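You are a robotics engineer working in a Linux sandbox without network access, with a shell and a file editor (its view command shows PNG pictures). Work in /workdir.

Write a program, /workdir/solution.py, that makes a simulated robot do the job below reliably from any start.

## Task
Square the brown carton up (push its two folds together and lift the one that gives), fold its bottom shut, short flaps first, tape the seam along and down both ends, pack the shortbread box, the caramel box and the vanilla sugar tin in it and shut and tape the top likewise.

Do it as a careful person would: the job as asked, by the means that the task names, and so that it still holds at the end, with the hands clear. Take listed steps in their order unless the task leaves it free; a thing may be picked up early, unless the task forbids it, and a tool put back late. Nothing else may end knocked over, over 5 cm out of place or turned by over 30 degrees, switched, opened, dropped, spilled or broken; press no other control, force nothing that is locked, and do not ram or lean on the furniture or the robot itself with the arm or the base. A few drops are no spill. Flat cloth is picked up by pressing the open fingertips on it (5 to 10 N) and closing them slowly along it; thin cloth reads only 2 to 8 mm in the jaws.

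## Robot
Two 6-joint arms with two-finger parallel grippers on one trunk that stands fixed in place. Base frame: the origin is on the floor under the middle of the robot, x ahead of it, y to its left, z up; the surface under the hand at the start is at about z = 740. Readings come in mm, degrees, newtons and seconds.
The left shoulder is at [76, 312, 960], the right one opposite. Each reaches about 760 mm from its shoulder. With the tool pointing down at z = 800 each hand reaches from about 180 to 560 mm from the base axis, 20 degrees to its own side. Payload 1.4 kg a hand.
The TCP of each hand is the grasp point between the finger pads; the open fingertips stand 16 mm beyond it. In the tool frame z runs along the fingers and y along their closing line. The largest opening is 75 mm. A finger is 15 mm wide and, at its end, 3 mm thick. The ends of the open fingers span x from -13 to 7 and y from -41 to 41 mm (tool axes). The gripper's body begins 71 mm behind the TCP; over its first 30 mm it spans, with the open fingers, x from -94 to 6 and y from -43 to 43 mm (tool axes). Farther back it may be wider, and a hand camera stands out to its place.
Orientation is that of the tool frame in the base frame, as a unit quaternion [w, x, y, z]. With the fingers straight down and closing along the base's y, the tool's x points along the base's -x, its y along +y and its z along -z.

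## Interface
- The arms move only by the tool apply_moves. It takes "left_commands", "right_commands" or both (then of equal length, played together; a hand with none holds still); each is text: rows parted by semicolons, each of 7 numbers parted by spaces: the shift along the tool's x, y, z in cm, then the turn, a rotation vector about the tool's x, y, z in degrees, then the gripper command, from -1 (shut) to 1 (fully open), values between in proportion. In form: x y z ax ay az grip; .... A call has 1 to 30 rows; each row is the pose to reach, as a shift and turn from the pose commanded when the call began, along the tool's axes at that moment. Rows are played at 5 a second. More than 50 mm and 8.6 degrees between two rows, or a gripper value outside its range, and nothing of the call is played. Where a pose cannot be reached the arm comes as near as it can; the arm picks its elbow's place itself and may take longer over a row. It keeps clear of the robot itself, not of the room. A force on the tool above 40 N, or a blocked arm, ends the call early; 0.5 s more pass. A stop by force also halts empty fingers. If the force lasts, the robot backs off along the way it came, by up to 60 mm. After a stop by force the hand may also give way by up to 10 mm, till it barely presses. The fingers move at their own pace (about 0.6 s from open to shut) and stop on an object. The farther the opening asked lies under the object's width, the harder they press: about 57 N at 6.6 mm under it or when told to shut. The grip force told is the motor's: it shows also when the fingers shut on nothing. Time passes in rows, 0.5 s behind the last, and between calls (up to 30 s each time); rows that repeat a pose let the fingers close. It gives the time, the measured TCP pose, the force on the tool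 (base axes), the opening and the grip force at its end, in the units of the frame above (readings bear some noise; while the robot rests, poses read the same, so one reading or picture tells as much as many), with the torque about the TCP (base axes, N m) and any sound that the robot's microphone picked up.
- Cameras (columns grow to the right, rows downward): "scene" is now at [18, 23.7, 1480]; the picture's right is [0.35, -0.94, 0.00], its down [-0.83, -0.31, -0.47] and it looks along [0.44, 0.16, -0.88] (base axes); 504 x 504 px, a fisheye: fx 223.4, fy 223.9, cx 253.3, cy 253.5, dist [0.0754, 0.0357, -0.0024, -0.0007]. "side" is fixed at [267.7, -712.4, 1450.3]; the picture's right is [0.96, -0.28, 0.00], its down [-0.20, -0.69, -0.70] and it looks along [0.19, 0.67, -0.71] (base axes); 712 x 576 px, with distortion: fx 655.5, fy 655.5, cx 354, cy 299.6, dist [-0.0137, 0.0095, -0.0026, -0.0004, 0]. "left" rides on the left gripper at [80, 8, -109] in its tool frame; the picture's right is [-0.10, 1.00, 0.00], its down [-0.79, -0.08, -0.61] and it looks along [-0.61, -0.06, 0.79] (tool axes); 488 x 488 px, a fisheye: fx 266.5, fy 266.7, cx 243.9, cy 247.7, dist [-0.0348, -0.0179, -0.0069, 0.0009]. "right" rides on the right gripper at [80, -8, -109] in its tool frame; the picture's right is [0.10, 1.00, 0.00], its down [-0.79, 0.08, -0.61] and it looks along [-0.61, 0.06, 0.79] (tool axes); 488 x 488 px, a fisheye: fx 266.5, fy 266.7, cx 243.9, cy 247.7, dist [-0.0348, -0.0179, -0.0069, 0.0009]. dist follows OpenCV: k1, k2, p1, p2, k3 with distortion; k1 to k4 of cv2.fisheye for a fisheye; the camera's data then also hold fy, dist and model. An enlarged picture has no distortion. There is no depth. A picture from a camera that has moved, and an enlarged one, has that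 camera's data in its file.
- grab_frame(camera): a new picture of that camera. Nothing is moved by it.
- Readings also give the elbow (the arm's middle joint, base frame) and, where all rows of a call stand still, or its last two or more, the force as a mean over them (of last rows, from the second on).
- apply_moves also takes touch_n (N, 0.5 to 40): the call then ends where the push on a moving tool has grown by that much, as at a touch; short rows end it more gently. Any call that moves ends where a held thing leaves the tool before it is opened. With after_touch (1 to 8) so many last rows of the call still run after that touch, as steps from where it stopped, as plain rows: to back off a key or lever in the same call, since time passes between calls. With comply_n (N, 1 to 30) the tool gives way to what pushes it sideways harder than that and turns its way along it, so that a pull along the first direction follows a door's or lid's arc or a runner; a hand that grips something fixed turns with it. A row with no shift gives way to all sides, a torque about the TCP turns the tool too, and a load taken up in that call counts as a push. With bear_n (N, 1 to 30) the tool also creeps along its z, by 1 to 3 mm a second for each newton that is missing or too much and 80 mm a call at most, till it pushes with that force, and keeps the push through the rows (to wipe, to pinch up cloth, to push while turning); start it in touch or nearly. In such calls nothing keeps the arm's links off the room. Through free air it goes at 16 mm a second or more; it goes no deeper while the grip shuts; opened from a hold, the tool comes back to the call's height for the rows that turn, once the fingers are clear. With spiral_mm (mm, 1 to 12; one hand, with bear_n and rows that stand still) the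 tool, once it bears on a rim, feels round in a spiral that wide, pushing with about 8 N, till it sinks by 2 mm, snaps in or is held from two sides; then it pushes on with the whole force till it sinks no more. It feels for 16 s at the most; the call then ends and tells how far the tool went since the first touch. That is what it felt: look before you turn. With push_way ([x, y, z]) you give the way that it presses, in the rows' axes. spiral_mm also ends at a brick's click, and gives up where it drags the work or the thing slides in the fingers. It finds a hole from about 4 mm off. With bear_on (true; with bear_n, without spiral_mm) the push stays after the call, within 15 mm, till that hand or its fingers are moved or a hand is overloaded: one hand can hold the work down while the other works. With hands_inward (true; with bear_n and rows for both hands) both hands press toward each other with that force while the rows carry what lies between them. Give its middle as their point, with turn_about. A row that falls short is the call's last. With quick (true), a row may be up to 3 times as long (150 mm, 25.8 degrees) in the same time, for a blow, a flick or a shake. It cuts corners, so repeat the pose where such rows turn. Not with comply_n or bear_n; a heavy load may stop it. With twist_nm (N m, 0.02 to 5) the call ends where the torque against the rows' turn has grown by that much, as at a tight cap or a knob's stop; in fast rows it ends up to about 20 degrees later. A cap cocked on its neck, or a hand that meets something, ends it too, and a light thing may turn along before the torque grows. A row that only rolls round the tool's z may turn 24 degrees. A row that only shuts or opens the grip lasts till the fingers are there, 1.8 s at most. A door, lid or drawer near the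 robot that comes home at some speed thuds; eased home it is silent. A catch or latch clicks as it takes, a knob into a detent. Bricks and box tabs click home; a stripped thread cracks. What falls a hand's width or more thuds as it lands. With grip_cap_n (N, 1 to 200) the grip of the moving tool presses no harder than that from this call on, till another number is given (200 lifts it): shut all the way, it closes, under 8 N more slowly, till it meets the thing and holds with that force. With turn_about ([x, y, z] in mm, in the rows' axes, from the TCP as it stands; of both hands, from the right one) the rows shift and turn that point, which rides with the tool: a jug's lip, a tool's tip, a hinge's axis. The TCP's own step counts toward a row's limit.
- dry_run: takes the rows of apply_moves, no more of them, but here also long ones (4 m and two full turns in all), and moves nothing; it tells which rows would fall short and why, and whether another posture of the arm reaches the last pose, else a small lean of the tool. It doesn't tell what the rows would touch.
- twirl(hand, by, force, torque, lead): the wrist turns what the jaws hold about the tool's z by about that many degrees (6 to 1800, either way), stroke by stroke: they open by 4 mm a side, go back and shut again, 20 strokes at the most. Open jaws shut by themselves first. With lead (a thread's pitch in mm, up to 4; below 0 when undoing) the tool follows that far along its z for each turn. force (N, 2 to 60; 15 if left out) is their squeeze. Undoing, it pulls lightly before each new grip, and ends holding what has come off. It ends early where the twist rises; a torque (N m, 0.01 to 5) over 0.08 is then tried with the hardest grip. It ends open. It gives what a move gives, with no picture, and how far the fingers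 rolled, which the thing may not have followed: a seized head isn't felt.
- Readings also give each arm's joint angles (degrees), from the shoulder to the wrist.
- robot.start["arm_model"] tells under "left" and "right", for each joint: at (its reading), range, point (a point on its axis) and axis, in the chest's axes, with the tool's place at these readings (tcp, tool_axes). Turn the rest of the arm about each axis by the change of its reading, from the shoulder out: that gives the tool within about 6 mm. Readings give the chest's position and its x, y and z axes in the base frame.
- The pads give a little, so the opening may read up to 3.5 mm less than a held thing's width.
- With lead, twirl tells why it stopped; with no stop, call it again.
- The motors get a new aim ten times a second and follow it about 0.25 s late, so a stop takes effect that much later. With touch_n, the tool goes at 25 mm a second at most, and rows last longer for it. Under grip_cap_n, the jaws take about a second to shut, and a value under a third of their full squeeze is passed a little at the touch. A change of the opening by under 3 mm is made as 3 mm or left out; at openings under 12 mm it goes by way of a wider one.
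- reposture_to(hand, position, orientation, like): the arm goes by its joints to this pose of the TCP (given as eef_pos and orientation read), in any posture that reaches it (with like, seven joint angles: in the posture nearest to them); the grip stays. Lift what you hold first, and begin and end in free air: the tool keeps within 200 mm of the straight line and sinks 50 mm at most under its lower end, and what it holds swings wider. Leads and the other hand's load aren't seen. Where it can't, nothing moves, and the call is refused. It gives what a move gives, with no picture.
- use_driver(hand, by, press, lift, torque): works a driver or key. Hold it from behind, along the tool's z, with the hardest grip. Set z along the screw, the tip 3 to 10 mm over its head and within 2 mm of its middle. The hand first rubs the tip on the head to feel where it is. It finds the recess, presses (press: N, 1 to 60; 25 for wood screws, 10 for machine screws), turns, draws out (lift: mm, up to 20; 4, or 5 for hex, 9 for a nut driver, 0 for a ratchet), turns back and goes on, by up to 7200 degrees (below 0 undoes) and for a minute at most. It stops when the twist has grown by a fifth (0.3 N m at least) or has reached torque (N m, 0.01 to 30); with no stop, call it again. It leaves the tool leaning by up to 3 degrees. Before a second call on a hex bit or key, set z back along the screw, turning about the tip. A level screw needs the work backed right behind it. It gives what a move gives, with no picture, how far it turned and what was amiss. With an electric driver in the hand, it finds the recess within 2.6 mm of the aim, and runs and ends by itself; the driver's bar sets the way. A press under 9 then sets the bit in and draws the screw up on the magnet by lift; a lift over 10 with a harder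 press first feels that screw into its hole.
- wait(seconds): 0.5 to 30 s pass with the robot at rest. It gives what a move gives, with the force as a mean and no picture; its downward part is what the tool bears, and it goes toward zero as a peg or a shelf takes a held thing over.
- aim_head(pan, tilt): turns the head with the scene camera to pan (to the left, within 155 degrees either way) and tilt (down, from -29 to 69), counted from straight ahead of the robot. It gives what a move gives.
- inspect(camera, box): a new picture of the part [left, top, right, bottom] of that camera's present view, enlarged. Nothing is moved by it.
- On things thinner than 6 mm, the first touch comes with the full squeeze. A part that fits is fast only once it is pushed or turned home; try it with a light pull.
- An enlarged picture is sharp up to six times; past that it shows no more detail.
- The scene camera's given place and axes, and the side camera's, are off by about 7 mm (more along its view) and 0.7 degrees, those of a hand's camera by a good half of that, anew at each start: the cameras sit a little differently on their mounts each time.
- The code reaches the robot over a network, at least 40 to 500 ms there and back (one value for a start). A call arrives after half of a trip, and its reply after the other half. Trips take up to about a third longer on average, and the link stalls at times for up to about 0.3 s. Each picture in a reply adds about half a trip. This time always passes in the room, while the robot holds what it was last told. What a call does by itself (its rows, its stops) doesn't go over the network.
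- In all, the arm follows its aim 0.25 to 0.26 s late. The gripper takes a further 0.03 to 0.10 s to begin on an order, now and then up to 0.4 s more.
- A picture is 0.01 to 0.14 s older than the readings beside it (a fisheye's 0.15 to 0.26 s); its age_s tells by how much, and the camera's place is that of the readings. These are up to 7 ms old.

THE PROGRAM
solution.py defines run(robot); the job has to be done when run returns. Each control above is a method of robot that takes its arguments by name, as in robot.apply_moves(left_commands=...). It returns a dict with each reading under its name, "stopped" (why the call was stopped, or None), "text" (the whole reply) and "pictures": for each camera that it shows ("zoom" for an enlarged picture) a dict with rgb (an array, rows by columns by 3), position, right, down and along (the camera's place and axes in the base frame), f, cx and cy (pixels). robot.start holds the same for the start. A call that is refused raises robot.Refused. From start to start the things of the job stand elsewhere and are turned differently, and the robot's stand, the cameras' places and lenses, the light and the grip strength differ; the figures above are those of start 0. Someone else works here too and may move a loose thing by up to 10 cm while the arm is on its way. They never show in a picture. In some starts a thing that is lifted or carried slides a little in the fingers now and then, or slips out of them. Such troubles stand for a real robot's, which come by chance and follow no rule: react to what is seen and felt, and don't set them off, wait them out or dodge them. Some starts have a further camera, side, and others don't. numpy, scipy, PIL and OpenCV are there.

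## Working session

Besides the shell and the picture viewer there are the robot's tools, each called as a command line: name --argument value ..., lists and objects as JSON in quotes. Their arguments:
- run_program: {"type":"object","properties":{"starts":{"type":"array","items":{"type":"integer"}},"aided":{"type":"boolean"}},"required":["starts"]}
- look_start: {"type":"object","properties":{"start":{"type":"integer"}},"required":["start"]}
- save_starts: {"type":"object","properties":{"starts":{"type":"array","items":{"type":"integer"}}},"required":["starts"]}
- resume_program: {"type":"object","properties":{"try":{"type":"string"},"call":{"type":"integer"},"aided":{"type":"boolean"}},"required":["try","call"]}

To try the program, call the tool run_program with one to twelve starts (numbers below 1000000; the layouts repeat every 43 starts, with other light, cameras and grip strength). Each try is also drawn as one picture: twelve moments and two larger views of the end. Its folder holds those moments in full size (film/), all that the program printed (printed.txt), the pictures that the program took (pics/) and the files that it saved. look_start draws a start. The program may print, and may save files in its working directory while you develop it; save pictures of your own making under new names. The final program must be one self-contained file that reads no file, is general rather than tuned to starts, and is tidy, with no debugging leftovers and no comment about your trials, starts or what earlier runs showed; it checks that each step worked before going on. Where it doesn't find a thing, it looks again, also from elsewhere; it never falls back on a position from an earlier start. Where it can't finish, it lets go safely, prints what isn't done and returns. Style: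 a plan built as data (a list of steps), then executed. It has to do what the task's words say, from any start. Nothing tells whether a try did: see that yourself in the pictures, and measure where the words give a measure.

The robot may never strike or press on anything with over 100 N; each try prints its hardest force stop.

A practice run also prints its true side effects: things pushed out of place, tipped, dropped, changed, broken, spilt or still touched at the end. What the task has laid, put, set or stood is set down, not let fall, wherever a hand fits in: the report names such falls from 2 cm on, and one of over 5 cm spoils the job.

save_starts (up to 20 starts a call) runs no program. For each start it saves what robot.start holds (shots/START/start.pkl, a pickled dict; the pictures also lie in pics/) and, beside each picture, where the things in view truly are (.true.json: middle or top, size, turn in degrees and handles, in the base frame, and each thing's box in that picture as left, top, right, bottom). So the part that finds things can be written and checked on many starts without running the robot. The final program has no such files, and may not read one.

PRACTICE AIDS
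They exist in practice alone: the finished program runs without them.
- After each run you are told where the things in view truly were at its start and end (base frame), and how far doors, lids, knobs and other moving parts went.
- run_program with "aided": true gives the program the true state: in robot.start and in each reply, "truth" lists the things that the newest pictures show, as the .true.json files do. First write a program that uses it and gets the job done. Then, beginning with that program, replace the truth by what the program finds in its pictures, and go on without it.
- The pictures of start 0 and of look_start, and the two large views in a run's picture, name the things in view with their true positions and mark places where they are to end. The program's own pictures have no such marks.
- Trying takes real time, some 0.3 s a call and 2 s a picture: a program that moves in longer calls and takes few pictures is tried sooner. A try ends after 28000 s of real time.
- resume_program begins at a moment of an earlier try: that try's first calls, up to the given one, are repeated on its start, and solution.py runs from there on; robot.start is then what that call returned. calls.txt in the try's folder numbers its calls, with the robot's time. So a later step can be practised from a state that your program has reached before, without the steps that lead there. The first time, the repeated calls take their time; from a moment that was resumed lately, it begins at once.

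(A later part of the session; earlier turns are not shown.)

```bash
cd /workdir/dev; sed -n 330,620p job.py; cat final.py
```

```text
        bench.aside(hand)
        bench.find_carton()
        bench.measure_flap(side, range(40, 112, 3))
        print('   rest',bench.form.flaps,bench.form.skew); state()
        if depth < 0.8 * opening or bench.form.flaps[side] < 72:
            raise Trouble("the flap does not stay level")

    # The tape gun

    def hold_gun(self, grip):
        self.hold("right", "gun", grip, gun_balls(grip)[0], (GUN_WEIGHT, grip.local(GUN_CENTRE)))

    def take_gun(self, grip):
        """Takes the gun by its handle and lifts it."""
        rig, bench = self.rig, self.bench
        rig.set_jaws(55, "right")
        gun = self.hover("right", bench.gun, grip, lambda: bench.find_gun(hand="right"))
        self.gun_home = self.gun_home or gun
        rig.go("right", *reaching(gun * grip), step=12, hold=1)
        if not 15 < rig.grip("right", 0, 5, grip_cap_n=200) < 30:
            raise Trouble("the tape gun's handle is not between the fingers")
        del bench.boxes["gun"]
        self.hold_gun(grip)
        rig.go("right", rig.sent["right"].moved(40 * Z), step=10)

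    def measure_grip(self):
        """Sees how the gun sits in the hand by now."""
        if self.rig.opening("right") < 10:
            raise Trouble("the tape gun has slipped out")
        score, grip = true_grip(Edges(self.rig.glance("right")), self.rig.pose("right"), self.held["right"][1])
        print('    grip %.2f moved %s'%(score,fm(grip.gap(self.held["right"][1]))))
        if score > 0.5:
            self.hold_gun(grip)
        return self.held["right"][1]

    def lay_gun(self, place):
        rig = self.rig
        rig.travel("right", (place * self.held["right"][1]).moved(45 * Z))
        pose = place * self.measure_grip()
        rig.go("right", pose.moved(25 * Z), pose.moved(6 * Z), step=6)
        self.hold("right")
        self.bench.note_gun(place)
        rig.go("right", pose, step=3, hold=1)
        rig.grip("right", 55)
        rig.go("right", reaching(pose)[0], step=12)

    def move_gun(self, place):
        self.take_gun(*self.planner.gun_moving(self.bench.gun, place)[1])
        self.lay_gun(place)
        self.bench.aside("right", wide=True)

    def return_gun(self):
        for attempt in range(3):
            if self.gun_home is None or np.all(np.array(self.bench.find_gun().gap(self.gun_home)) < (25, 15)):
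                return
            self.move_gun(self.gun_home)
        raise Trouble("the tape gun is not back in its place")

    # Taping

    def roll(self, places, step=5):
        """Takes the gun's roller through some places. Tells whether tape was heard to come off the roll up to the end."""
        self.rig.heard.clear()
        self.rig.go("right", *tape_stroke(self.bench.carton, self.held["right"][1], places), step=step)
        print('   roll',places[-1],''.join(w[0] for w in self.rig.heard),roller(self))
        return [sound for sound in self.rig.heard if sound in ("rip", "snap")][-1:] == ["rip"]

    def start_tape(self, lean):
        """Holds the long flaps down, and runs tape up the right end and on to them."""
        def plan(carton):
            ease, how = self.planner.taping(carton, 10, [lean])
            if ease < -3:
                raise Trouble("the carton is out of the gun's reach")
            hows.append(how)
            return {"right": tape_stroke(carton, self.held["right"][1], up_the_end(0)), "left": hold_stroke(carton, *how[1])}

        rig, bench, hows = self.rig, self.bench, []
        rig.set_jaws(70, "left")
        holding, unsealed = self.approach(plan)["left"], bench.form
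        for key, opening in zip(holding[1:], (70, 64, 44, 24)):
            rig.set_jaws(opening, "left")
            rig.go("left", key, step=6)
        show(rig,'hold',['left']); state(); print('   at',fm(bench.carton.local(rig.tip("left"))))
        _, across, height = bench.carton.local(rig.tip("left"))
        if abs(across) > 9 or not -8 < height < 10:
            raise Trouble("the left hand does not hold the long flaps down")
        self.measure_grip()
        if not any(self.roll(up_the_end(push)) for push in (5, 7, 9)):
            raise Trouble("the tape does not stick to the right end")
        self.roll(ON_TO_THE_TOP)
        bench.expect(with_flaps(unsealed, 90, 0, 1, 2, 3), unsealed)
        rig.go("left", holding[-1].pose, holding[-2].pose.moved(8 * Z), holding[0].pose.moved(75 * bench.carton.R[:, 0]), step=10)
        rig.set_jaws(PIN_OPENING, "left")
        bench.aside("left", wide=True)
        return pin_stroke(bench.carton, *hows[-1][2])

    def end_tape(self, pinning):
        """Runs the tape on along the seam, pins the carton, runs the tape down the left end and cuts it."""
        rig = self.rig
        self.measure_grip()
        self.roll(ALONG_THE_SEAM)
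        rig.travel("left", pinning[0].pose)
        rig.go("left", *pinning[1:], step=7)
        self.measure_grip()
        self.roll(OVER_THE_EDGE)
        for push in (7, 9):
            if self.roll(down_the_end(push)):
                break
        for slant in (57, 68):
            self.roll(cutting(slant))
            if "snap" in rig.heard:
                break
        self.roll(OFF_THE_END, 12)
        rig.go("left", *pinning[1::-1], step=10)
        self.bench.aside("left", wide=True)

    def is_taped(self):
        """Whether the carton is seen shut, with the strip run out down its left end."""
        return is_shut(self.bench.form) and self.bench.shows_tape(SEAM) and self.bench.shows_tape(LEFT_END)

    def tape(self):
        bench, planner = self.bench, self.planner
        if self.attempt and self.is_taped():
            return
        for long_side in (1, 3):
            self.fold(long_side)
        self.shift(lambda carton: planner.taping(carton, 10)[0], lambda: planner.sealing_place(bench.form.size))
        lean = planner.taping(bench.carton, 10)[1][0]
        for enough in (10, ENOUGH):
            if planner.handling([bench.find_gun()], gun_grip(lean)) >= enough:
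                break
            self.move_gun(*planner.parking(bench.gun, gun_grip(lean))[1])
        self.take_gun(gun_grip(lean))
        self.end_tape(self.start_tape(lean))
        self.lay_gun(bench.gun)
        bench.aside("right", wide=True)
        bench.find_carton(30, 15)
        if not self.is_taped():
            raise Trouble("the tape does not run along the seam and down both ends")

    # Packing

    def pick(self, hand, name, how):
        """Takes one of the goods and lifts it."""
        rig, bench = self.rig, self.bench
        pose, half = bench.boxes[name]
        grip, seated = (goods_grip(2 * half, PACKING[name][0], *how[:n]) for n in (4, 2))
        rig.set_jaws(75, hand)
        pose = self.hover(hand, pose, grip, lambda: bench.refind_goods(name, hand))
        rig.go(hand, *reaching(pose * grip), step=10, hold=1)
        rig.grip(hand, 0, 7, grip_cap_n=GOODS_SQUEEZE)
        self.hold(hand, name, seated, goods_balls(2 * half, seated), (GOODS_WEIGHT, seated.local((0, 0, 0))))
        bench.boxes[name] = Pose(), half
        rig.go(hand, rig.sent[hand].moved(35 * Z), step=8)
        show(rig,'picked',[hand])
        if not -6 < rig.opening(hand) - 2 * half[1] < 5:
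            raise Trouble("the %s is not between the fingers" % name)

    def release(self, hand, keys):
        """Sets down what a hand holds by the last keys of a stroke, and opens the fingers just enough."""
        rig = self.rig
        rig.go(hand, *keys[:-1], step=7)
        rig.load[hand] = None
        rig.go(hand, keys[-1], step=3, hold=1)
        show(rig,'down',[hand])
        self.hold(hand)
        rig.grip(hand, rig.opening(hand) + 12, grip_cap_n=200)

    def set_down(self, hand, place, grip):
        name, pose = self.held[hand][0], place * grip
        self.rig.travel(hand, pose.moved(45 * Z))
        self.release(hand, [pose.moved(8 * Z), pose, Key(pose, -3 * Z)])
        self.bench.boxes[name] = place, self.bench.boxes[name][1]
        self.rig.set_jaws(75, hand)
        self.rig.go(hand, reaching(pose)[0], step=12)

    def relay(self, name):
        """The left hand brings one of the goods within the right one's reach."""
        bench, planner = self.bench, self.planner
        place, half = bench.boxes[name]
        ease, how = planner.picking("left", name, place)
        further, spot = planner.relaying(name, how[1])
        print('   picking %.0f'%ease,how)
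        if min(ease, further) < 0:
            raise Trouble("the %s is out of reach" % name)
        self.pick("left", name, how)
        self.set_down("left", spot[0], goods_grip(2 * half, PACKING[name][0], spot[1], how[1]))
        bench.aside("left", wide=True)

    def pack(self, name):
        def plan(carton):
            ease, keys = planner.packing(carton, name)
            if ease < -2:
                raise Trouble("the carton is out of reach")
            return {"right": keys}

        rig, bench, planner = self.rig, self.bench, self.planner
        if name in bench.fallen:
            self.approach(plan)
            if bench.in_carton(name):
                return bench.aside("right")
            bench.aside("right", wide=True)
        bench.find_goods(name)
        self.shift(lambda carton: planner.filling(carton, [name]) + 3, lambda: planner.packing_place([name]))
        for attempt in range(2):
            if planner.picking("right", name, bench.boxes[name][0])[0] < ENOUGH + self.attempt:
                self.relay(name)
        self.pick("right", name, planner.picking("right", name, bench.boxes[name][0])[1])
        keys = self.approach(plan)["right"]
        rig.go("right", *keys[1:3], step=10)
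        self.release("right", keys[3:])
        rig.go("right", *keys[-3::-1], step=10)
        if not bench.in_carton(name):
            bench.fallen.add(name)
            raise Trouble("the %s is not seen in the carton" % name)
        bench.aside("right")
        bench.find_carton()

    # After a step went wrong

    def back_off(self, hand):
        """Takes the force off a hand, lets go of a flap, and draws the hand back and up out of the carton's way."""
        rig, bench = self.rig, self.bench
        if self.held[hand] and rig.grip(hand, 0, 7) < 10:
            name = self.held[hand][0]
            bench.fallen.add(name)
            if name in GOODS:
                bench.boxes[name] = flat_pose(*rig.tip(hand)[:2], TABLE, 0), bench.boxes[name][1]
            self.hold(hand)
        rig.play({hand: [rig.sent[hand].blend(rig.pose(hand), k / 8) for k in range(1, 9)]})
        if not self.held[hand]:
            rig.grip(hand, rig.opening(hand) + 12, grip_cap_n=200)
        for shift in (-30 * rig.sent[hand].R[:, 2], *[40 * Z] * 5):
            if clearance(rig.arm(hand), bench.boxes.values())[0] > 20 or margin(hand, rig.sent[hand].moved(shift)) < 0:
                break
            rig.go(hand, rig.sent[hand].moved(shift), step=10)

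    def put_away(self, hand):
        """Lays down whatever a hand still holds."""
        name, grip = self.held[hand]
        if name == "gun":
            return self.lay_gun(self.bench.gun)
        ease, (place,) = self.planner.best(zip(self.planner.free_spots(name)), lambda place: self.planner.ease(
            hand, reaching(place * grip), 75, ignore=[name]), 5)
        self.set_down(hand, place, grip)

    def recover(self):
        """Frees the hands, takes them away, and looks at the carton and the gun anew."""
        for hand in HANDS:
            self.back_off(hand)
        for hand in HANDS:
            if self.held[hand]:
                self.put_away(hand)
            self.bench.aside(hand, wide=True)
        if "low" not in self.bench.boxes:
            self.bench.find_carton(60, 25)
            if "gun" not in self.bench.boxes:
                self.bench.find_gun(self.rig.look())

    def finish(self):
        self.bench.aside(*HANDS, wide=True)


# ---------------------------------------------------------------- the plan

def closing(end):
    return [("fold the %s's left short flap" % end, Job.fold, 0),
            ("fold the %s's right short flap" % end, Job.fold, 2),
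            ("pinch the %s's left short flap level" % end, Job.crimp, 0),
            ("pinch the %s's right short flap level" % end, Job.crimp, 2),
            ("fold the %s's near long flap" % end, Job.fold, 1),
            ("fold the %s's far long flap" % end, Job.fold, 3),
            ("tape the %s along and down both ends" % end, Job.tape)]


PLAN = [("calibrate the arms and cameras", Job.calibrate),
        ("find the things", Job.survey),
        ("push the carton's folds together", Job.squeeze),
        ("square the carton up", Job.square),
        ("stand it bottom up", Job.stand_up, TALL),
        *closing("bottom"),
        ("roll it on to its side", Job.lay_down),
        ("stand it on its bottom", Job.stand_up, SHORT),
        *[("pack the %s" % name, Job.pack, name) for name in GOODS],
        *closing("top"),
        ("put the tape gun back", Job.return_gun),
        ("take the hands clear", Job.finish)]
ATTEMPTS = 7


def carry_out(job, what, step, *arguments):
    """Does a step, and begins it anew after trouble. Tells whether it has worked out."""
    for job.attempt in range(ATTEMPTS):
        try:
            if job.attempt:
                job.recover()
            step(job, *arguments)
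            return True
        except Exception as trouble:
            print("Trying to %s: %s" % (what, trouble))
    return False


def run(robot):
    job = Job(robot)
    for number, step in enumerate(PLAN):
        if not carry_out(job, *step):
            for ending in ENDING:
                carry_out(job, *ending)
            print("Not done:", "; ".join(what for what, *_ in PLAN[number:]))
            return
    print("The carton is packed and taped.")
```

```bash
cd /workdir/dev; cat strokes.py
```

```text
# ---------------------------------------------------------------- the carton
#
# A standing carton's frame lies in the middle of its walls' upper rim, with x along the seam to the
# robot's left. Its sides count from there: 0 left end, 1 near side, 2 right end, 3 far side.
# A lying carton's frame lies on the table under its middle, with x from its open end away.

HALF = (112.0, 76.5)
WALL, FLAP, CARD = 101.0, 75.0, 3.0
TALL, SHORT = WALL + FLAP + 0.5, WALL + CARD
PINCH_OPENING, PINCH_RADIUS = 64.0, 52.0
CLAMP_SPOT = vec(-26, 0, 25)
FINGERS = np.array([(x, side * y, z) for x, y, z in ((-4, 3, TIP), (7, 3, TIP), (-50, 15, -34), (7, 15, -34))
                    for side in (1, -1)])


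def hinge(carton, side):
    """A frame on the middle of a flap's crease: x outward, y along the crease."""
    return (carton * Pose(R=turn(Z, 90 * side))).along(HALF[side % 2], 0, 0)


def on_flap(crease, angle, radius, along=0.0):
    return crease.at(-radius * sin(angle), along, radius * cos(angle))


def flap_panel(side, angle):
    crease, half = hinge(Pose(), side).along(0.5, 0, 1.5 * (side % 2)), HALF[1 - side % 2] - 1.5
    return crease.at(0, -half, 0), 2 * half * crease.R[:, 1], on_flap(crease, angle, FLAP) - crease.p


def carton_panels(flaps, height, skew=90):
    walls = [(crease.at(1.5, -half, 0), 2 * half * crease.R[:, 1], -height * Z)
             for side in range(4) for crease, half in [(hinge(Pose(), side), HALF[1 - side % 2] + 1.5)]]
    shear = np.array([X, (cos(skew), sin(skew), 0), Z])
    return [np.array(panel) @ shear for panel in walls + [flap_panel(side, angle) for side, angle in enumerate(flaps)]]


def tube_panels(skew, length=TALL + FLAP):
    """The lying, open carton, with its ends' walls raised to an angle."""
    rise = 2 * HALF[1] * vec(0, -cos(skew), sin(skew))
    corners = [vec(-length / 2, y, 3) for y in (HALF[0], -HALF[0])]
    corners += [corners[1] + rise, corners[0] + rise]
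    return [(a, b - a, length * X) for a, b in zip(corners, corners[1:] + corners[:1])]


def ground(carton):
    """The frame on the table under a standing carton, with x away from the robot."""
    return flat_pose(*carton.p[:2], TABLE, carton.yaw - 90)


def finger(flat, along, y, z, lean, tilt):
    """Shut fingers beside a lying carton, leaning their tips to its left and forward."""
    return tip_at(flat.at(along, y, z), flat.R @ turn(Y, -tilt) @ turn(X, lean) @ DOWN)


def drag_strokes(flat, goal, along, tilt):
    """Slides the flat carton under a fingertip of each hand."""
    way = unit(goal.p - flat.p)
    return {hand: [Key(finger(frame, along, 110 * s - 75, z, -20 * s, tilt), push * (0.7 * pull * way - Z))
                   for frame, z, push, pull in ((flat, 60, 0, 0), (flat, 15, 0, 0), (flat, 3, 4, 0), (goal, 3, 4, 1),
                                                (goal, 3, 2, 0), (goal, 60, 0, 0))] for hand, s in SIGN.items()}


def beside_fold(flat, hand, gap, z, along, tilt):
    return finger(flat, along, *((HALF[0] + gap, z, -22) if hand == "left" else (-265 - gap, z, 0)), tilt)


def squeeze_keys(flat, along, tilt, push, angle, lean=0):
    """A fingertip against each fold of the carton, when its right wall has risen to an angle."""
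    y, z = -112 - 152 * cos(angle), (152 - angle / 4) * sin(angle)
    return {"left": Key(finger(flat, along, 111 + angle / 20, 0, -22 - angle / 12, tilt),
                        -push * flat.R[:, 1] - (3 + push / 6) * Z),
            "right": Key(finger(flat, along, y, z, lean, tilt), push * flat.R[:, 1] - max(0, 2 - angle) * Z)}


def squeeze_strokes(flat, along, tilt):
    """Pushes the flat carton's folds together and follows the right one up."""
    rows = [squeeze_keys(flat, along, tilt, *row) for row in (
        (3, 0), (9, 1), (16, 4), (4, 45), (3, 60, -3), (3, 75, -6), (2, 85, -9), (2, 95, -10))]
    rows += [{"left": finger(flat, along, 118, 4, -30, tilt), "right": finger(flat, along, y, z, 0, tilt)}
             for y, z in ((-170, 135), (-205, 132), (-250, 150))]
    return {hand: [beside_fold(flat, hand, -25, 60, along, tilt)] + [row[hand] for row in rows] for hand in HANDS}


def overturn_strokes(tube, skew, shift, along, tilt):
    """Raises the leaning walls by their crest and tips them over so far that they spring back to square.

    The left hand keeps the carton from sliding until the crest can be pressed down.
    """
    def crest(angle, slid, out=0.0, push=0.0, pin=0.0):
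        point = tube.at(along, -112 - slid - 150 * cos(angle), 4 + 150 * sin(angle))
        R = tube.R @ turn(Y, -tilt) @ turn(X, np.interp(angle, (50, 95), (0, -42))) @ DOWN
        force = tube.R @ (push * vec(0, sin(angle), cos(angle)) + pin * vec(0, cos(angle), -sin(angle)))
        return Key(Pose(point - R @ vec(0, 7 + out, -14), R), force, point)

    def foot(y, z, lean=-30, push=0.0):
        return Key(finger(tube, along, y, z, lean, tilt), -push * tube.R[:, 1])

    left = [foot(135, 50), foot(124, 10), foot(117, 6)]
    right = [Key(crest(skew, 0, 25).pose.moved(50 * Z)), crest(skew, 0, 25), crest(skew, 0, 5)]
    for angle, share, push, pin in ((50, 0.1, 1.5, 0), (70, 0.5, 2.5, 0), (88, 1, 3, 1), (100, 1, 3, 7)):
        if angle > skew + 5 or pin > 1:
            left.append(foot(111 - share * shift, 7, min(-30, -0.45 * angle), push / sin(angle) + 0.5))
            right.append(crest(angle, share * shift, 0, push, pin))
    over = [crest(angle, shift, out, push, pin) for angle, out, push, pin in (
        (112, 0, 2.5, 6), (128, 0, 3, 4), (115, 0, 1, 0), (100, 0, 0, 0), (88, 0, 0, 0), (85, 40, 0, 0))]
    return {"left": left, "right": right}, foot(135 - shift, 90, -45), over


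def laid(height):
    """A standing carton's frame in that of the same carton lying on its near side."""
    return Pose(((FLAP - height) / 2, 0, HALF[1] + 1.5), aim(-X, Y))


def tipped(carton, height, angle):
    """A standing carton tipped about the lower edge of its near side."""
    return carton.turned(carton.R[:, 0], -angle, carton.at(0, HALF[1] + 1.5, -height))


def raising(lying, goal, height, bend, sag):
    """From lying to standing at a goal: rows of the carton's pose, the pinched flap's outward bend and the push down on it.

    The carton hangs with its foot nearly under the fingers; it is carried so, set down and then turned about its foot.
    To spare the wrist, the flap is bent outward at the start and may sag inward at the end.
    """
    risen, top = tipped(lying * laid(height), height, -90), math.degrees(math.atan2(height + PINCH_RADIUS, 2 * HALF[1]))
    return [(tipped(risen.blend(goal, share), height, 90 - angle).moved(lift * Z), flap, push)
            for angle, share, lift, flap, push in (
                (0, 0, 0, bend, 0), (top / 2, 0, 2, max(12, bend - 24), 0), (top - 11, 1, 18, 24, 0), (top - 10, 1, 5, 24, 1),
                (top + 6, 1, 7, 14, 2.5), (top / 2 + 47, 1, 6, 6 - sag / 2, 2), (90, 1, 1, -sag, 2))]


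def flap_grip(carton, side, facing, roll, along, bend=0.0, flap=None):
    """The tool pinching a flap: facing one way along the crease, leaning along it by roll, and bent outward.

    The flap is bent as far as the tool, unless an angle is given for it.
    """
    point = on_flap(hinge(carton, side), -(bend if flap is None else flap), PINCH_RADIUS, along)
    return Pose(point, hinge(carton, side).R @ turn(Y, bend) @ turn(X, roll) @ aim(-Z, facing * Y))


def pinch_stroke(path, side, grip):
    """Comes on to a flap, pinches it and carries the carton along a path."""
    (start, bend, _), balls = path[0], hand_balls(PINCH_OPENING)[:14]
    reaching = flap_grip(start, side, *grip, bend, 0)
    centres = hinge(start, side).local(reaching.at(balls[:, :3]))
    depth = FLAP - np.min((centres[:, 2] - balls[:, 3])[(centres[:, 0] < 0) & (np.abs(centres[:, 1]) < HALF[0] + 10)])
    outside = reaching.moved((depth + 16) * start.R[:, 2])
    keys = [Key(flap_grip(pose, side, *grip, flap), -push * Z) for pose, flap, push in path]
    return [outside.moved(60 * (1 - start.R[2, 2]) * Z), outside, reaching, *keys,
            keys[-1].pose.moved(50 * Z - 22 * keys[-1].pose.R[:, 2])]


def pull_stroke(carton, goal, side, grip):
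    """Pinches an upright flap and slides the standing carton to a goal."""
    return pinch_stroke([(carton, 0, 0), (goal, 0, 0), (goal, 0, 2)], side, grip)


def tow_stroke(carton, goal, spot, push, heading, tilt):
    """Presses on a spot of the carton's top and takes it along to a goal."""
    way = unit(goal.at(*spot, 0) - carton.at(*spot, 0))
    return [Key(finger(pose.along(*spot, 0).turned(Z, heading - 90), 0, 0, z, 0, tilt), share * push * (0.25 * pull * way - Z))
            for pose, z, share, pull in ((carton, 80, 0, 0), (carton, 35, 0, 0), (carton, 5, 1, 0), (goal, 5, 1, 1))]


def rolling(start, goal, follow):
    """The tall carton rolled away from the robot on to its far side: rows of its middle and of how far the hands have turned.

    Start and goal lie on the table under its middle, with x forward.
    The hands follow it up to an angle; then its edge is set down and the table turns it the rest of the way.
    """
    def posed(angle, share, lift):
        forward = up * (sin(angle) - 1) - ahead * cos(angle)
        middle = share * forward * X + (ahead * sin(angle) + up * cos(angle) + lift) * Z
        return start.blend(goal, share) * Pose(middle, turn(Y, angle)), min(angle, follow)

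    ahead, up, last = HALF[1] + 1.5, TALL / 2, min(follow, 80)
    return [posed(*row) for row in ((0, 0, 0), (8, 0, 10), (last / 2, 0.45, 14), (last, 1, 12), (last, 1, 0),
                                    (45 + last / 2, 1, -2), (90, 1, -4))]


def clamp_stroke(hand, path, roll, lean, tilt):
    """One hand's part in clamping the carton's ends between the fingertips and taking it along a path.

    The fingertips lie behind its centre of mass, so that its weight turns it the same way.
    """
    s = SIGN[hand]

    def key(row, gap, push, lift=0.0):
        pose, turned = row
        seam = pose.R[:, 1]
        R = np.column_stack([cross(seam, Z), seam, Z]) @ turn(Y, turned - tilt) @ turn(X, -s * lean) @ turn(Z, s * roll)
        return Key(tip_at(pose.at(CLAMP_SPOT + s * (HALF[0] + 4 + gap) * Y) + lift * Z, R @ DOWN), -s * push * seam)

    return [key(path[0], 40, 0, 40), key(path[0], 14, 0), key(path[0], 0, 2), *(key(row, 0, 7) for row in path),
            key(path[-1], 3, 0, 4), key(path[-1], 35, 0, 25)]


def fold_stroke(carton, side, first, roll, tilt, slope):
    """Folds a flap from an angle by pressing down, first on its rim with a slope of the shut fingers, then with their tips.

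    The hand is rolled about itself and tilted along the crease; it leans inward as far as the slope asks.
    A short flap is bent past level; over a long one the hand rises to clear the other.
    """
    crease, long = hinge(carton, side), side % 2
    R = turn(X, tilt) @ turn(Z, roll) @ aim(-Z, X)
    slopes = np.radians(np.arange(120))
    reach = -FINGERS @ R.T @ np.array([np.sin(slopes), 0 * slopes, np.cos(slopes)])
    own = np.argmax(reach[4:].max(0) >= reach[:4].max(0))
    end, root = FINGERS[reach[:4, own].argmax()], FINGERS[4 + reach[4:, own].argmax()]
    R = turn(Y, slope - own) @ R
    flank = end + 22 * (root - end) / np.linalg.norm((R @ (root - end))[::2])
    along = np.clip(R[1] @ (end - vec(-25, 0, -60)), -45, 45)
    angles = [first - 5, first - 5, first, max(first + 5, 14), max(first + 8, 38), 90 - slope]
    if long:
        rows = zip(angles + [76, 84, 90, 93], (0, 0, 16, 16, 14, 12, 12, 13, 13, 15), [25, -2] + [0] * 8, [0] * 6 + [10, 20, 24, 24])
    else:
        rows = zip(angles + [82, 92, 108, 124], (0, 0, 12, 12, 7, 6, 6, 6, 7, 7), [25, -2] + [0] * 8, [0] * 10)
    keys = []
    for angle, push, lift, rise in rows:
        axes = turn(Y, rise) @ R
        if angle <= 90 - slope:
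            touching, radius = flank, FLAP
        else:
            touching, radius = min(FINGERS[:4], key=lambda corner: axes @ corner @ vec(cos(angle), 0, sin(angle))), 53
        point = on_flap(crease, angle, radius, along + R[1] @ (touching - end)) + (lift + CARD * long) * Z
        keys.append(Key(Pose(point - crease.R @ axes @ touching, crease.R @ axes), -push * Z, point))
    return keys


def crimp_stroke(carton, side, facing, tilt, along):
    """Presses a half-folded short flap into the carton with one fingertip, while the other comes down outside the wall."""
    crease = hinge(carton, side)
    R = crease.R @ turn(X, -facing * tilt) @ aim(-Z, facing * Y)
    return [Key(tip_at(crease.at(-inset, facing * along, up), R), -push * Z)
            for inset, up, push in ((5, 85, 0), (5, 35, 0), (5, 0, 4), (9, -30, 6))]


# ---------------------------------------------------------------- the tape gun
#
# Its frame has x from the handle to the roller and z up as it lies on its side.

GUN_WEIGHT, GUN_CENTRE = 4.3, vec(35, 0, 0)
GUN_BALLS = np.array([(a, -20, 0, 17) for a in range(-140, -10, 25)]
                     + [(39 + 32 * cos(t), 6 + 32 * sin(t), c, 24) for t in range(0, 360, 45) for c in (-8, 8)]
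                     + [(a, b, c, 14) for a, b in ((100, -35), (125, -35), (140, -49)) for c in (-16, 16)], float)


def gun_grip(lean, working=True):
    """The tool on the handle, in the gun's frame; for work its camera looks toward the roll."""
    return Pose((-48 if working else -55, -20, 0), turn(Y, -lean) @ aim(-Z, X if working else -X))


def reaching(pose):
    return [pose.along(0, 0, -65), pose]


def gun_balls(grip):
    return [np.column_stack([grip.local(GUN_BALLS[:, :3]), GUN_BALLS[:, 3]])]


def gun_at(carton, along, up, slant):
    """The gun over the seam's line, with its roller at a place and its handle rising at a slant."""
    R = turn(Y, -slant) @ np.column_stack([-X, Z, Y])
    return carton * Pose(vec(along, 0, up) - R @ GUN_ROLLER, R)


def tape_stroke(carton, grip, places):
    """Keys from rows of the roller's place, the slant and the pushes along the seam and down."""
    return [Key(gun_at(carton, along, up, slant) * grip, carton.R @ vec(forward, 0, -down), carton.at(along, 0, up))
            for along, up, slant, forward, down in places]


def up_the_end(push):
    return (-150, -55, 110, 0, 0), (-123, -55, 110, 0, 0), (-123, -55, 110, push, 0), (-123, -5, 105, push, 0)


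def down_the_end(push):
    return (124, -10, 38, 0, 1), (123, -13, 38, -push / 2, 1), (123, -20, 38, -push, 1), (123, -58, 38, -push, 1)


def cutting(slant):
    return (123, -58, 48, -6, 1), (123, -58, slant, -5, 0)


ON_TO_THE_TOP = (-122, 12, 95, 2, 0), (-110, 22, 85, 0, 0), (-98, 19, 80, 0, 1), (-92, 16, 80, 1, 5), (-55, 16, 80, 1, 7)
ALONG_THE_SEAM = (-20, 16, 65, 1, 7), (20, 16, 50, 1, 7), (60, 16, 42, 1, 7), (95, 16, 38, 1, 7)
OVER_THE_EDGE = (110, 16, 38, 1, 5), (117, 14, 38, 1, 3), (123, 6, 38, 0, 2)
OFF_THE_END = (126, -58, 55, 0, 0), (150, -50, 55, 0, 0), (160, 40, 55, 0, 0)
PIN_OPENING = 42.0


def hold_stroke(carton, pitch, yaw):
    """Presses both long flaps down near the left end, with a fingertip on each."""
    R = carton.R @ turn(Z, yaw) @ turn(Y, 90 - pitch) @ aim(-Z, X)
    return [Key(Pose(carton.at(75, 0, up) - R @ vec(5, 0, TIP), R), -push * Z)
            for up, push in ((75, 0), (45, 0), (25, 8), (8, 15), (4, 18))]


def pin_stroke(carton, roll, lean, heading):
    """Pins the carton to the table with both fingertips, and draws it toward the roller."""
    R = carton.R @ turn(Z, heading) @ turn(Y, lean) @ turn(Z, roll) @ DOWN
    return [Key(tip_at(carton.at(70, -55, up), R), carton.R @ vec(pull, 0, -push))
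            for up, push, pull in ((45, 0, 0), (12, 0, 0), (7, 18, 0), (7, 18, 3))]


# ---------------------------------------------------------------- the goods
#
# Their frames lie in their middles, with x along their length.

GRIP_DEPTH = 22.0


def goods_grip(size, ahead, facing, pitch=0, tilt=0, twist=0):
    """The tool on a box's long sides, some way ahead of its middle, with the camera facing one of its ends.

    A tilt or twist across the box is gone once the fingers have shut: the box turns to lie flat between them.
    """
    return tip_at(vec(facing * ahead, 0, size[2] / 2 - GRIP_DEPTH + abs(tilt) / 7),
                  turn(Z, twist) @ turn(X, tilt) @ turn(Y, pitch) @ aim(-Z, facing * X))


def goods_balls(size, grip):
    centres = np.outer(np.linspace(-1, 1, 5) * (size[0] / 2 - 18), X)
    return np.column_stack([grip.local(centres), np.full(5, math.hypot(*size[1:]) / 2 - 3)])


def lane_stroke(carton, size, lane, facing, lean):
    """Lowers a box lengthwise on to one side of the floor.

    The hand weaves, so that first its heel and then its camera pass the short flaps, and tilts away from the wall.
    """
    end, tilt = 2 * CARD + size[2] - GRIP_DEPTH + 3.5, math.copysign(8, lane)
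    keys = [tip_at(carton.at(facing * ahead, share * lane, up - SHORT),
                   carton.R @ turn(X, share * tilt - lean * (up > 150)) @ aim(-Z, facing * X))
            for ahead, share, up in ((12, 0, 202 + size[2] - GRIP_DEPTH), (12, 0, 165), (12, 0, 105), (6, 0.6, 90), (-12, 1, 78),
                                     (-12, 1, 56), (-3, 1, end + 8), (-3, 1, end))]
    return keys + [Key(keys[-1], -3 * Z)]


def top_stroke(carton, size, base, lean):
    """Lays a box crosswise on the others, out of the short flaps' way; the near flap passes between hand and camera."""
    end = 2 * CARD + base + size[2] - GRIP_DEPTH
    keys = [tip_at(carton.at(0, 24, up - SHORT), carton.R @ turn(X, -lean * (up > 150)) @ aim(-Z, Y))
            for up in (204 + size[2] - GRIP_DEPTH, 165, 125, end + 8, end)]
    return keys + [Key(keys[-1], -3 * Z)]
```

```bash
cd /workdir/dev; cat bench.py; cat fake.py lib.py
```

```text
# ---------------------------------------------------------------- the bench

SURVEY_POSTURES = ((-4, 16, 107, 75, 40, -28), (-12, 5, 135, 25, 36, 48), (17, -26, 146, -3, 41, 58),
                   (20, -17, 149, 7, 90, 78), (54, 22, 107, 48, 144, 19), (45, 38, 75, 65, 113, -9),
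                   (54, 51, 49, 62, 95, 40), (56, -26, 98, 78, 99, 16), (31, -1, 123, 19, 129, -31),
                   (67, 11, 118, 48, 114, -94))

SEAM = [(x, CARD) for x in range(-80, 81, 20)]
LEFT_END = [(HALF[0] + 2, z) for z in (-28, -33, -38)]

Form = namedtuple("Form", "pose size skew flaps", defaults=(None,))
Form.__doc__ = "How the carton is: lying, with its length, or standing, with its rim's height and its flaps' angles."


def with_flaps(form, angle, *sides):
    return form._replace(flaps=tuple(angle if side in sides else form.flaps[side] for side in range(4)))


def is_shut(form):
    return bool(form.flaps) and min(form.flaps) >= 90


def panels_of(form):
    return carton_panels(form.flaps, form.size, form.skew) if form.flaps else tube_panels(form.skew, form.size)


def flap_rim(corner, u, v, pitch=6.0):
    return np.vstack([line(corner, corner + v, pitch), line(corner + u, corner + u + v, pitch),
                      line(corner + v, corner + u + v, pitch)])


def looks_of(form):
    """The carton's edges that show in a picture, and how well they have to match it."""
    panels = panels_of(form)
    if not form.flaps:
        return (FLAT_CARTON, 0.35) if form.skew < 10 else (Shape(panels, plain=True), 0.25)
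    if is_shut(form):
        walls = block(vec(*HALF, form.size / 2) + CARD / 2, (0, 0, (CARD - form.size) / 2))
        tape = block((HALF[0] + 2, 24, 25), (0, 0, CARD - 24.5))
        return Shape(walls + tape, Shape(walls).wire, True), 0.17
    lines = [flap_rim(*flap) for flap in panels[4:]]
    for (corner, u, v), angle in zip(panels, form.flaps):
        lines += [line(corner, corner + v), line(corner + v, corner + u + v)] + [line(corner, corner + u)] * (angle > 25)
    return Shape(panels, np.vstack(lines), True), 0.17


class Bench:
    """What is known of the table and the things on it, and the looks that keep it up to date."""

    def __init__(self, rig):
        self.rig, self.boxes = rig, rig.boxes
        self.edge, self.edges, self.gun = None, None, None
        self.forms, self.fallen = [], set()

    @property
    def form(self):
        return self.forms[0]

    @property
    def carton(self):
        return self.form.pose

    def aside(self, *hands, wide=False):
        """Takes hands out of the head's view."""
        for hand in hands:
            s = SIGN[hand]
            self.rig.travel(hand, Pose((200, 560 * s, 1000), turn(Z, 60 * s) @ DOWN) if wide
                            else Pose((290, 390 * s, 1000), DOWN))

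    def calibrate(self):
        """Finds, from pictures of the table by all cameras, how the arms and cameras differ from their readings."""
        rig = self.rig
        rig.adopt(rig.bias, Pose())
        self.boxes.update(low=(Pose((450, 0, 780)), vec(300, 700, 40)), high=(Pose((720, 0, 890)), vec(220, 700, 150)))
        rig.set_jaws(75, *HANDS)
        self.aside(*HANDS, wide=True)
        rig.call("aim_head", pan=0, tilt=58)
        rig.look()
        views = [rig.look(vec(450, y, TABLE), radius) for y, radius in ((-120, 340), (270, 350), (-480, 385))]
        shots = []
        for hand in HANDS:
            for q in SURVEY_POSTURES:
                rig.travel(hand, rig.bias[hand].true(tool_at(hand, q)))
                view = rig.snapshot(hand)
                shots.append((hand, rig.read(hand), view))
            self.aside(hand, wide=True)
        rig.adopt(*calibrate(views, shots))

    def survey(self):
        """Finds the table's edge, the leaflet, the goods and the gun with their boards, and the flat carton."""
        self.aside(*HANDS, wide=True)
        view = self.rig.look()
        self.edge = table_edge(view)
        score, foot, lean = find_leaflet(Edges(view))
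        if score < 0.5:
            raise Trouble("the leaflet was not found")
        sheet = vec(22, LEAFLET_WIDTH / 2, LEAFLET_HEIGHT / 2)
        self.boxes["leaflet"] = (foot * Pose(R=turn(Y, lean))).along(20, 0, sheet[2]), sheet
        middle = [self.find_goods(name) for name in GOODS][1]
        for name, size, load in (("goods board", GOODS_BOARD, middle), ("gun board", GUN_BOARD, self.find_gun(view))):
            guess = flat_pose(*load.p[:2], TABLE + size[2] / 2, load.yaw)
            self.boxes[name] = self.find(name, [(Shape(block(size / 2)[-1:]), 0.4, guess)], 30, 12)[0], size / 2
        self.expect(Form(flat_pose(415, -75, TABLE, -5), TALL + FLAP, 2))
        self.find_carton(140, 35)
        for name in ("low", "high"):
            self.boxes.pop(name, None)

    def find(self, name, candidates, shift, swing, hand=None):
        """The pose and the number of the best of some shapes, each given with the match it needs and a guess.

        The first look is the head's, or that of a hand over the thing. The next ones go farther afield.
        """
        points = np.vstack([guess.at(shape.wire[:, :3]) for shape, _, guess in candidates])
        middle = (points.min(0) + points.max(0)) / 2
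        size = np.linalg.norm(points - middle, axis=1).max()
        for attempt in range(3):
            if attempt:
                self.aside(*HANDS, wide=True)
                shift, swing = max(shift, 125), max(swing, 35)
            if hand and not attempt:
                view = self.rig.glance(hand)
            else:
                view = self.rig.look(middle, size + 0.6 * shift) if attempt < 2 else self.look_over(middle)
            self.edges = Edges(view)
            fits = [fit(self.edges, shape, guess, shift, swing, 5 + shift / 45) for shape, _, guess in candidates]
            spare = [score - needed for (score, _), (_, needed, _) in zip(fits, candidates)]
            if max(spare) > (0 if attempt or hand else 0.03):
                return fits[np.argmax(spare)][1], np.argmax(spare)
        raise Trouble("the %s was not found" % name)

    def look_over(self, point):
        """A picture of a place by the camera of the nearer hand."""
        hand = "left" if point[1] > 0 else "right"
        out = unit((point - arm_base(hand)) * (1, 1, 0))
        reach = np.clip((point - arm_base(hand)) @ out - 160, 230, 380)
        self.rig.travel(hand, Pose(arm_base(hand) + reach * out + 40 * Z, aim(-Z, -out)))
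        view = self.rig.glance(hand)
        self.aside(hand, wide=True)
        return view

    def level_at(self, point, board):
        """The height at which a thing rests: on its board, across the board's edge or on the table."""
        if board not in self.boxes:
            return BOARD_TOP
        frame, half = self.boxes[board]
        return np.interp(np.max(np.abs(frame.local(point)[:2]) - half[:2]), (-10, 30), (BOARD_TOP, TABLE))

    def find_goods(self, name):
        """Finds one of the goods by its colour and edges; one that has fallen may lie on any face."""
        (size, colour), upright = GOODS[name], Pose(R=turn(Y, 90))
        ways = [(size / 2, Pose()), (size[[0, 2, 1]] / 2, Pose()), (size / 2, upright)][:3 if name in self.fallen else 1]
        for attempt in range(3):
            if attempt:
                self.aside(*HANDS, wide=True)
            last = self.boxes[name][0].p if name in self.boxes else vec(500, 200, TABLE)
            view = self.rig.look() if attempt < 2 else self.look_over(last)
            guess = spot(view, colour, BOARD_TOP + 0.7 * size[2])
            edges = Edges(self.rig.look(guess, 90) if attempt < 2 else view)
            fits = []
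            for half, way in ways:
                extent = np.abs(way.R @ half)
                start = flat_pose(*guess[:2], self.level_at(guess, "goods board") + extent[2], 0)
                score, pose = fit(edges, Shape(block(extent)), start, extent[2] - 6, 90, 5)
                fits.append((score * (top_share(edges.view, pose, extent, colour) > 0.2), pose * way, half))
            score, pose, half = fits[np.argmax([found[0] + 0.08 * (found is fits[0]) for found in fits])]
            print('  goods',name[:5],[round(f[0],2) for f in fits],fm([*pose.p,pose.yaw]),fm([*TRUTH[name]['centre'],TRUTH[name]['yaw']]) if name in TRUTH else '')
            if score > 0.28:
                self.boxes[name] = pose, half
                return pose
        raise Trouble("the %s was not found" % name)

    def refind_goods(self, name, hand):
        """A closer look at one of the goods from a hand over it; the head looks for it if it is gone."""
        pose, half = self.boxes[name]
        level = flat_pose(*pose.p, Pose(R=aim(Z, cross(pose.R[:, 1], Z))).yaw)
        way, view = level.inv() * pose, self.rig.glance(hand)
        extent = np.abs(way.R @ half)
        score, level = fit(Edges(view), Shape(block(extent)), level, 16, 10, 4)
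        print('   refind %.2f top %.2f'%(score,top_share(view, level, extent, GOODS[name][1])), fm([*level.p[:2],level.yaw]), fm([*TRUTH[name]['centre'],TRUTH[name]['yaw']]) if name in TRUTH else '')
        if score < 0.3 or top_share(view, level, extent, GOODS[name][1]) < 0.2:
            raise Trouble("the %s is not where it was" % name)
        self.boxes[name] = level * way, half
        return level * way

    def in_carton(self, name):
        """Whether the right hand, from over the open carton, sees one of the goods in it."""
        inside = self.carton.at(level_grid((-90, 90), (-65, 65), 55 - SHORT, 3))
        s = share(self.rig.glance("right"), inside, GOODS[name][1]); print('   inside %.2f'%s)
        return s > 0.04

    def note_gun(self, pose):
        self.gun, self.boxes["gun"] = pose, (pose, vec(155, 62, 29))
        return pose

    def find_gun(self, view=None, hand=None):
        """The gun, by its colour in a whole picture, or else near where it was."""
        guess, shift, swing = self.gun, 20, 15
        if view:
            x, y, _ = spot(view, RED, 795)
            guess = flat_pose(x, y, self.level_at(vec(x, y, 0), "gun board") + GUN_LEVEL, 0)
            shift, swing = 120, 180 if "gun" in self.fallen else 40
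        return self.note_gun(self.find("tape gun", [(GUN, 0.45, guess)], shift, swing, hand)[0])

    def expect(self, *forms):
        """Notes the forms that the carton may have by now, the likeliest first."""
        corners = np.array([corner + a * u + b * v for corner, u, v in panels_of(forms[0]) for a in (0, 1) for b in (0, 1)])
        low, high = corners.min(0), corners.max(0)
        self.forms, self.boxes["carton"] = forms, (forms[0].pose.along(*(low + high) / 2), (high - low) / 2)

    def find_carton(self, shift=20, swing=10):
        """Finds the carton, and which of the expected forms it has; it is not shut unless it shows its tape."""
        forms = self.forms
        pose, best = self.find("carton", [(*looks_of(form), form.pose) for form in forms], shift, swing)
        self.expect(forms[best]._replace(pose=pose))
        if is_shut(self.form) and not all(map(is_shut, forms)) and not self.shows_tape(SEAM):
            self.expect(*(form for form in forms if not is_shut(form)))
            return self.find_carton(shift, swing)
        return pose

    def measure_flap(self, side, angles):
        """Finds, in the last picture of the carton, which of some angles a flap has come to rest at."""
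        def score(angle):
            panels = panels_of(with_flaps(self.form, angle, side))
            wire = flap_rim(*panels[4 + side], 4)
            wire = wire[unhidden(wire[:, :3], self.carton.local(self.edges.view.pose.p), panels)]
            return self.edges.at(self.carton.at(wire[:, :3]), wire[:, 3:] @ self.carton.R.T, 1.5) if len(wire) else 0.0

        self.expect(with_flaps(self.form, max(angles, key=score), side))
        return self.form.flaps[side]

    def shows_tape(self, places):
        """Whether the last picture of the carton has tape at places on the seam's line: tinted or shiny beside the card."""
        def shades(y):
            points = self.carton.at([[(x, y + dy, z) for dy in (-6, 0, 6)] for x, z in places])
            return np.log(np.median(self.edges.view.sample(points), axis=1) + 10)

        steps = np.array([shades(0) - shades(y) for y in (-50, 50)])
        contrast = np.min(np.ptp(steps, axis=2) + np.maximum(steps.mean(2), 0), axis=0)
        print('   tape',fm(contrast,2))
        return np.median(contrast) > 0.12
"""Offline walk through the plan with a perfect robot: finds planning and Python errors."""
from lib import *
import traceback,random
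TRUTH={}; LOG=[]
def fm(v,n=0): return '('+' '.join('%.*f'%(n,x) for x in v)+')'
def show(*a,**k): pass
state=show
def roller(job): return ''
realprint=print
import lib; lib.print=lambda *a,**k:None; lib.fm=fm; lib.show=lib.state=show; lib.roller=roller; lib.TRUTH={}; lib.side=show
class Robot:
    class Refused(Exception): pass
    start=pickle.load(open('/workdir/shots/0/start.pkl','rb'))
def simulate(n,w,seed=0,fail=0.0,noise=1.0):
    rnd=np.random.default_rng(seed); job=Job(Robot()); rig,bench=job.rig,job.bench
    true={h:rig.pose(h) for h in HANDS}; rig.pose=lambda h:true[h]; T=[0.0]; ctx={}
    def call(name,**a):
        if name=='wait': T[0]+=a['seconds']
        return {'stopped':None,'text':''}
    rig.call=call
    def play(rows,**o):
        for h,ps in rows.items():
            last=rig.sent[h]
            for p in ps:
                g=last.gap(p); assert g[0]<50 and g[1]<8.6,('row too long',h,g); last=p
                if margin(h,p)<-3 and h not in ctx.get('warned',()): ctx['warned']=(h,); realprint('     reach',h,'%.0f'%margin(h,p),[f.name for f in traceback.extract_stack()][3:-2])
            rig.sent[h]=true[h]=ps[-1]
        T[0]+=len(ps)/5+0.8; rig.heard+=['snap','rip']; ctx.pop('warned',0)
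        if rnd.random()<fail: return 'injected'
    rig.play=play
    move=Rig.move
    def mv(ways,**o):
        try: return move(rig,ways,**o)
        finally:
            for h,way in ways.items(): true[h]=poses_of(way)[-1] if isinstance(way[-1],Key) or not ctx.get('sq') else true[h]
    rig.move=mv
    def opening(h):
        if rig.jaw[h]>-0.99: return 37.5*(rig.jaw[h]+1)
        names=[f.name for f in traceback.extract_stack(limit=8)]
        if job.held[h]: return 20 if job.held[h][0]=='gun' else 2*bench.boxes[job.held[h][0]][1][1]
        return 2 if 'carry' in names else 20 if 'take_gun' in names else 0
    rig.opening=opening
    def find(name,cands,shift,swing,hand=None):
        p=cands[0][2]
        if ctx.get(name) is not p and name=='carton' and bench.form.flaps and 'approach' not in [f.name for f in traceback.extract_stack(limit=5)]:
            p=p.moved(noise*vec(*rnd.normal(size=2)*7,0)).turned(Z,noise*rnd.normal()*2)
        ctx[name]=p; return p,0
    bench.find=find
    bench.measure_flap=lambda side,angles: (bench.expect(with_flaps(bench.form,-2 if angles[0]==-30 else bench.form.flaps[side],side)),bench.form.flaps[side])[1]
    bench.find_goods=lambda name: bench.boxes[name][0]
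    bench.refind_goods=lambda name,hand: bench.boxes[name][0]
    bench.in_carton=lambda name: not job.held['right'] and np.all(bench.boxes[name][0].p==0)
    bench.shows_tape=lambda places: is_shut(bench.form); bench.edges=Robot; Robot.view=None; rig.glance=lambda h:None; rig.now['left_gripper_force']=0
    job.measure_grip=lambda: job.held['right'][1]
    job.plant=lambda *a: None
    rig.look=lambda *a: None
    bench.boxes.update(w['boxes']); bench.edge=w['edge']; bench.note_gun(w['gun']); bench.expect(Form(w['flat'],TALL+FLAP,2)); bench.aside(*HANDS,wide=True)
    sq=Job.squeeze
    out=[]; slides=[0]; sl=job.slide
    def slide(g): slides[0]+=1; sl(g)
    job.slide=slide
    for number,(what,step,*a) in list(enumerate(PLAN))[2:]:
        t0=time.process_time(); s0=slides[0]
        for job.attempt in range(ATTEMPTS):
            try:
                if job.attempt: job.recover()
                if step is Job.squeeze:
                    job.make_room(); job.approach(lambda f:squeeze_strokes(f,*job.planner.squeezing(f)[1])); bench.expect(bench.form._replace(skew=42)); bench.aside(*HANDS)
                else: step(job,*a)
                break
            except Trouble as t:
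                if 'injected' not in str(t) and 'stopped on' not in str(t): realprint('  ',n,number,what,'TROUBLE',t,[f.name for f in traceback.extract_tb(t.__traceback__)][1:])
            except Exception: realprint('  ',n,number,what,'ERROR',traceback.format_exc()[-600:])
        else: realprint('  ',n,'GAVE UP at',number,what); break
        out.append('%d:%.0f%s'%(number,time.process_time()-t0,'s'*(slides[0]-s0)))
    realprint(n,'motion %.0f s; cpu'%T[0],' '.join(out),flush=True)
if __name__=='__main__':
    from multiprocessing import Pool
    W=worlds(); fail=float(sys.argv[1]); seed=int(sys.argv[2]); ns=[int(a) for a in sys.argv[3:]] or list(W)
    def one(n): simulate(n,W[n],seed+n,fail)
    Pool(2).map(one,ns,1)
from off import *
import time
DEBUG={}
for f in ['rig.py']+open('/workdir/dev/parts.txt').read().split(): exec(compile(open('/workdir/dev/'+f).read(),f,'exec'))
def calibrated(s):
    D=data(s); x,p,R=pickle.load(open('/workdir/dev/cache/cal%d.pkl'%s,'rb')); fix=Pose(p,R); D['bias']={'left':Bias('left',x[:20]),'right':Bias('right',x[20:40])}
    def V(d): v=View(d); v.pose=fix*v.pose; return v
    D['scene']=V(D['scene']); D['survey']=[V(v) for v in D['survey']]; D['close']={k:V(v) for k,v in D['close'].items()}
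    H=[]
    for h,d,p,R in D['hands']: v=View(d); v.pose=D['bias'][h].camera(Pose(p,R),v.pose); H.append((h,v))
    D['hands']=H; return D
def gunT(D):
    g=D['truth']['red tape gun']; c=vec(*g['centre']); h=vec(*g['handles'][0])-c
    return flat_pose(*c, math.degrees(math.atan2(-h[1],-h[0]))-10.4)
def cartonT(D):
    c=D['truth']['carton']; return flat_pose(c['centre'][0], c['centre'][1], 740, wrap(c['yaw'] + 90, 180))
def draw(v,shape,P,im=None,c=(0,255,0)):
    im=im or Image.fromarray(v.rgb); d=ImageDraw.Draw(im)
    for u in v.project(P.at(shape.seen_from(P.local(v.pose.p))[:,:3])): d.point(tuple(u+.5),fill=c)
    return im
def worlds():
    W=pickle.load(open('/workdir/dev/cache/worlds.pkl','rb'))
    for w in W.values(): w['boxes']={k:(Pose(p,R),h) for k,(p,R,h) in w['boxes'].items()}; w['gun']=Pose(*w['gun']); w['flat']=Pose(*w['flat'])
    return W
def planner(w):
    class B: pass
    b=B(); b.boxes=dict(w['boxes']); b.boxes['gun']=(w['gun'],vec(155,62,29)); b.edge=w['edge']; return Planner(b)
def ckjob(run,name):
    import base64,io,zlib
    R=eval(open(glob.glob('/workdir/runs/%s/**/ck_%s.txt'%(run,name),recursive=True)[0]).read()); G=globals()
    class U(pickle.Unpickler):
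        def persistent_load(self,n): return G[n]
    return U(io.BytesIO(zlib.decompress(base64.b64decode(R['data'])))).load()[2]
def nominal(hand):
    d=pickle.load(open('/workdir/shots/0/start.pkl','rb')); w,x,y,z=d[hand+'_orientation']
    return Pose(d[hand+'_eef_pos'],Rotation.from_quat([x,y,z,w]).as_matrix()).inv()*View(d['pictures'][hand]).pose
def truepic(job,n,k):
    f=glob.glob(rundir(n)+'/pics/%03d_*.png'%k)[0]; v=load(f); cam=f.split('_')[-1][:-4]
    if cam in HANDS:
        read=v.pose*nominal(cam).inv(); v.pose=job.rig.bias[cam].camera(read,v.pose); v.tool=job.rig.bias[cam].true(read)
    else: v.pose=job.rig.head_fix*v.pose
    return v
```

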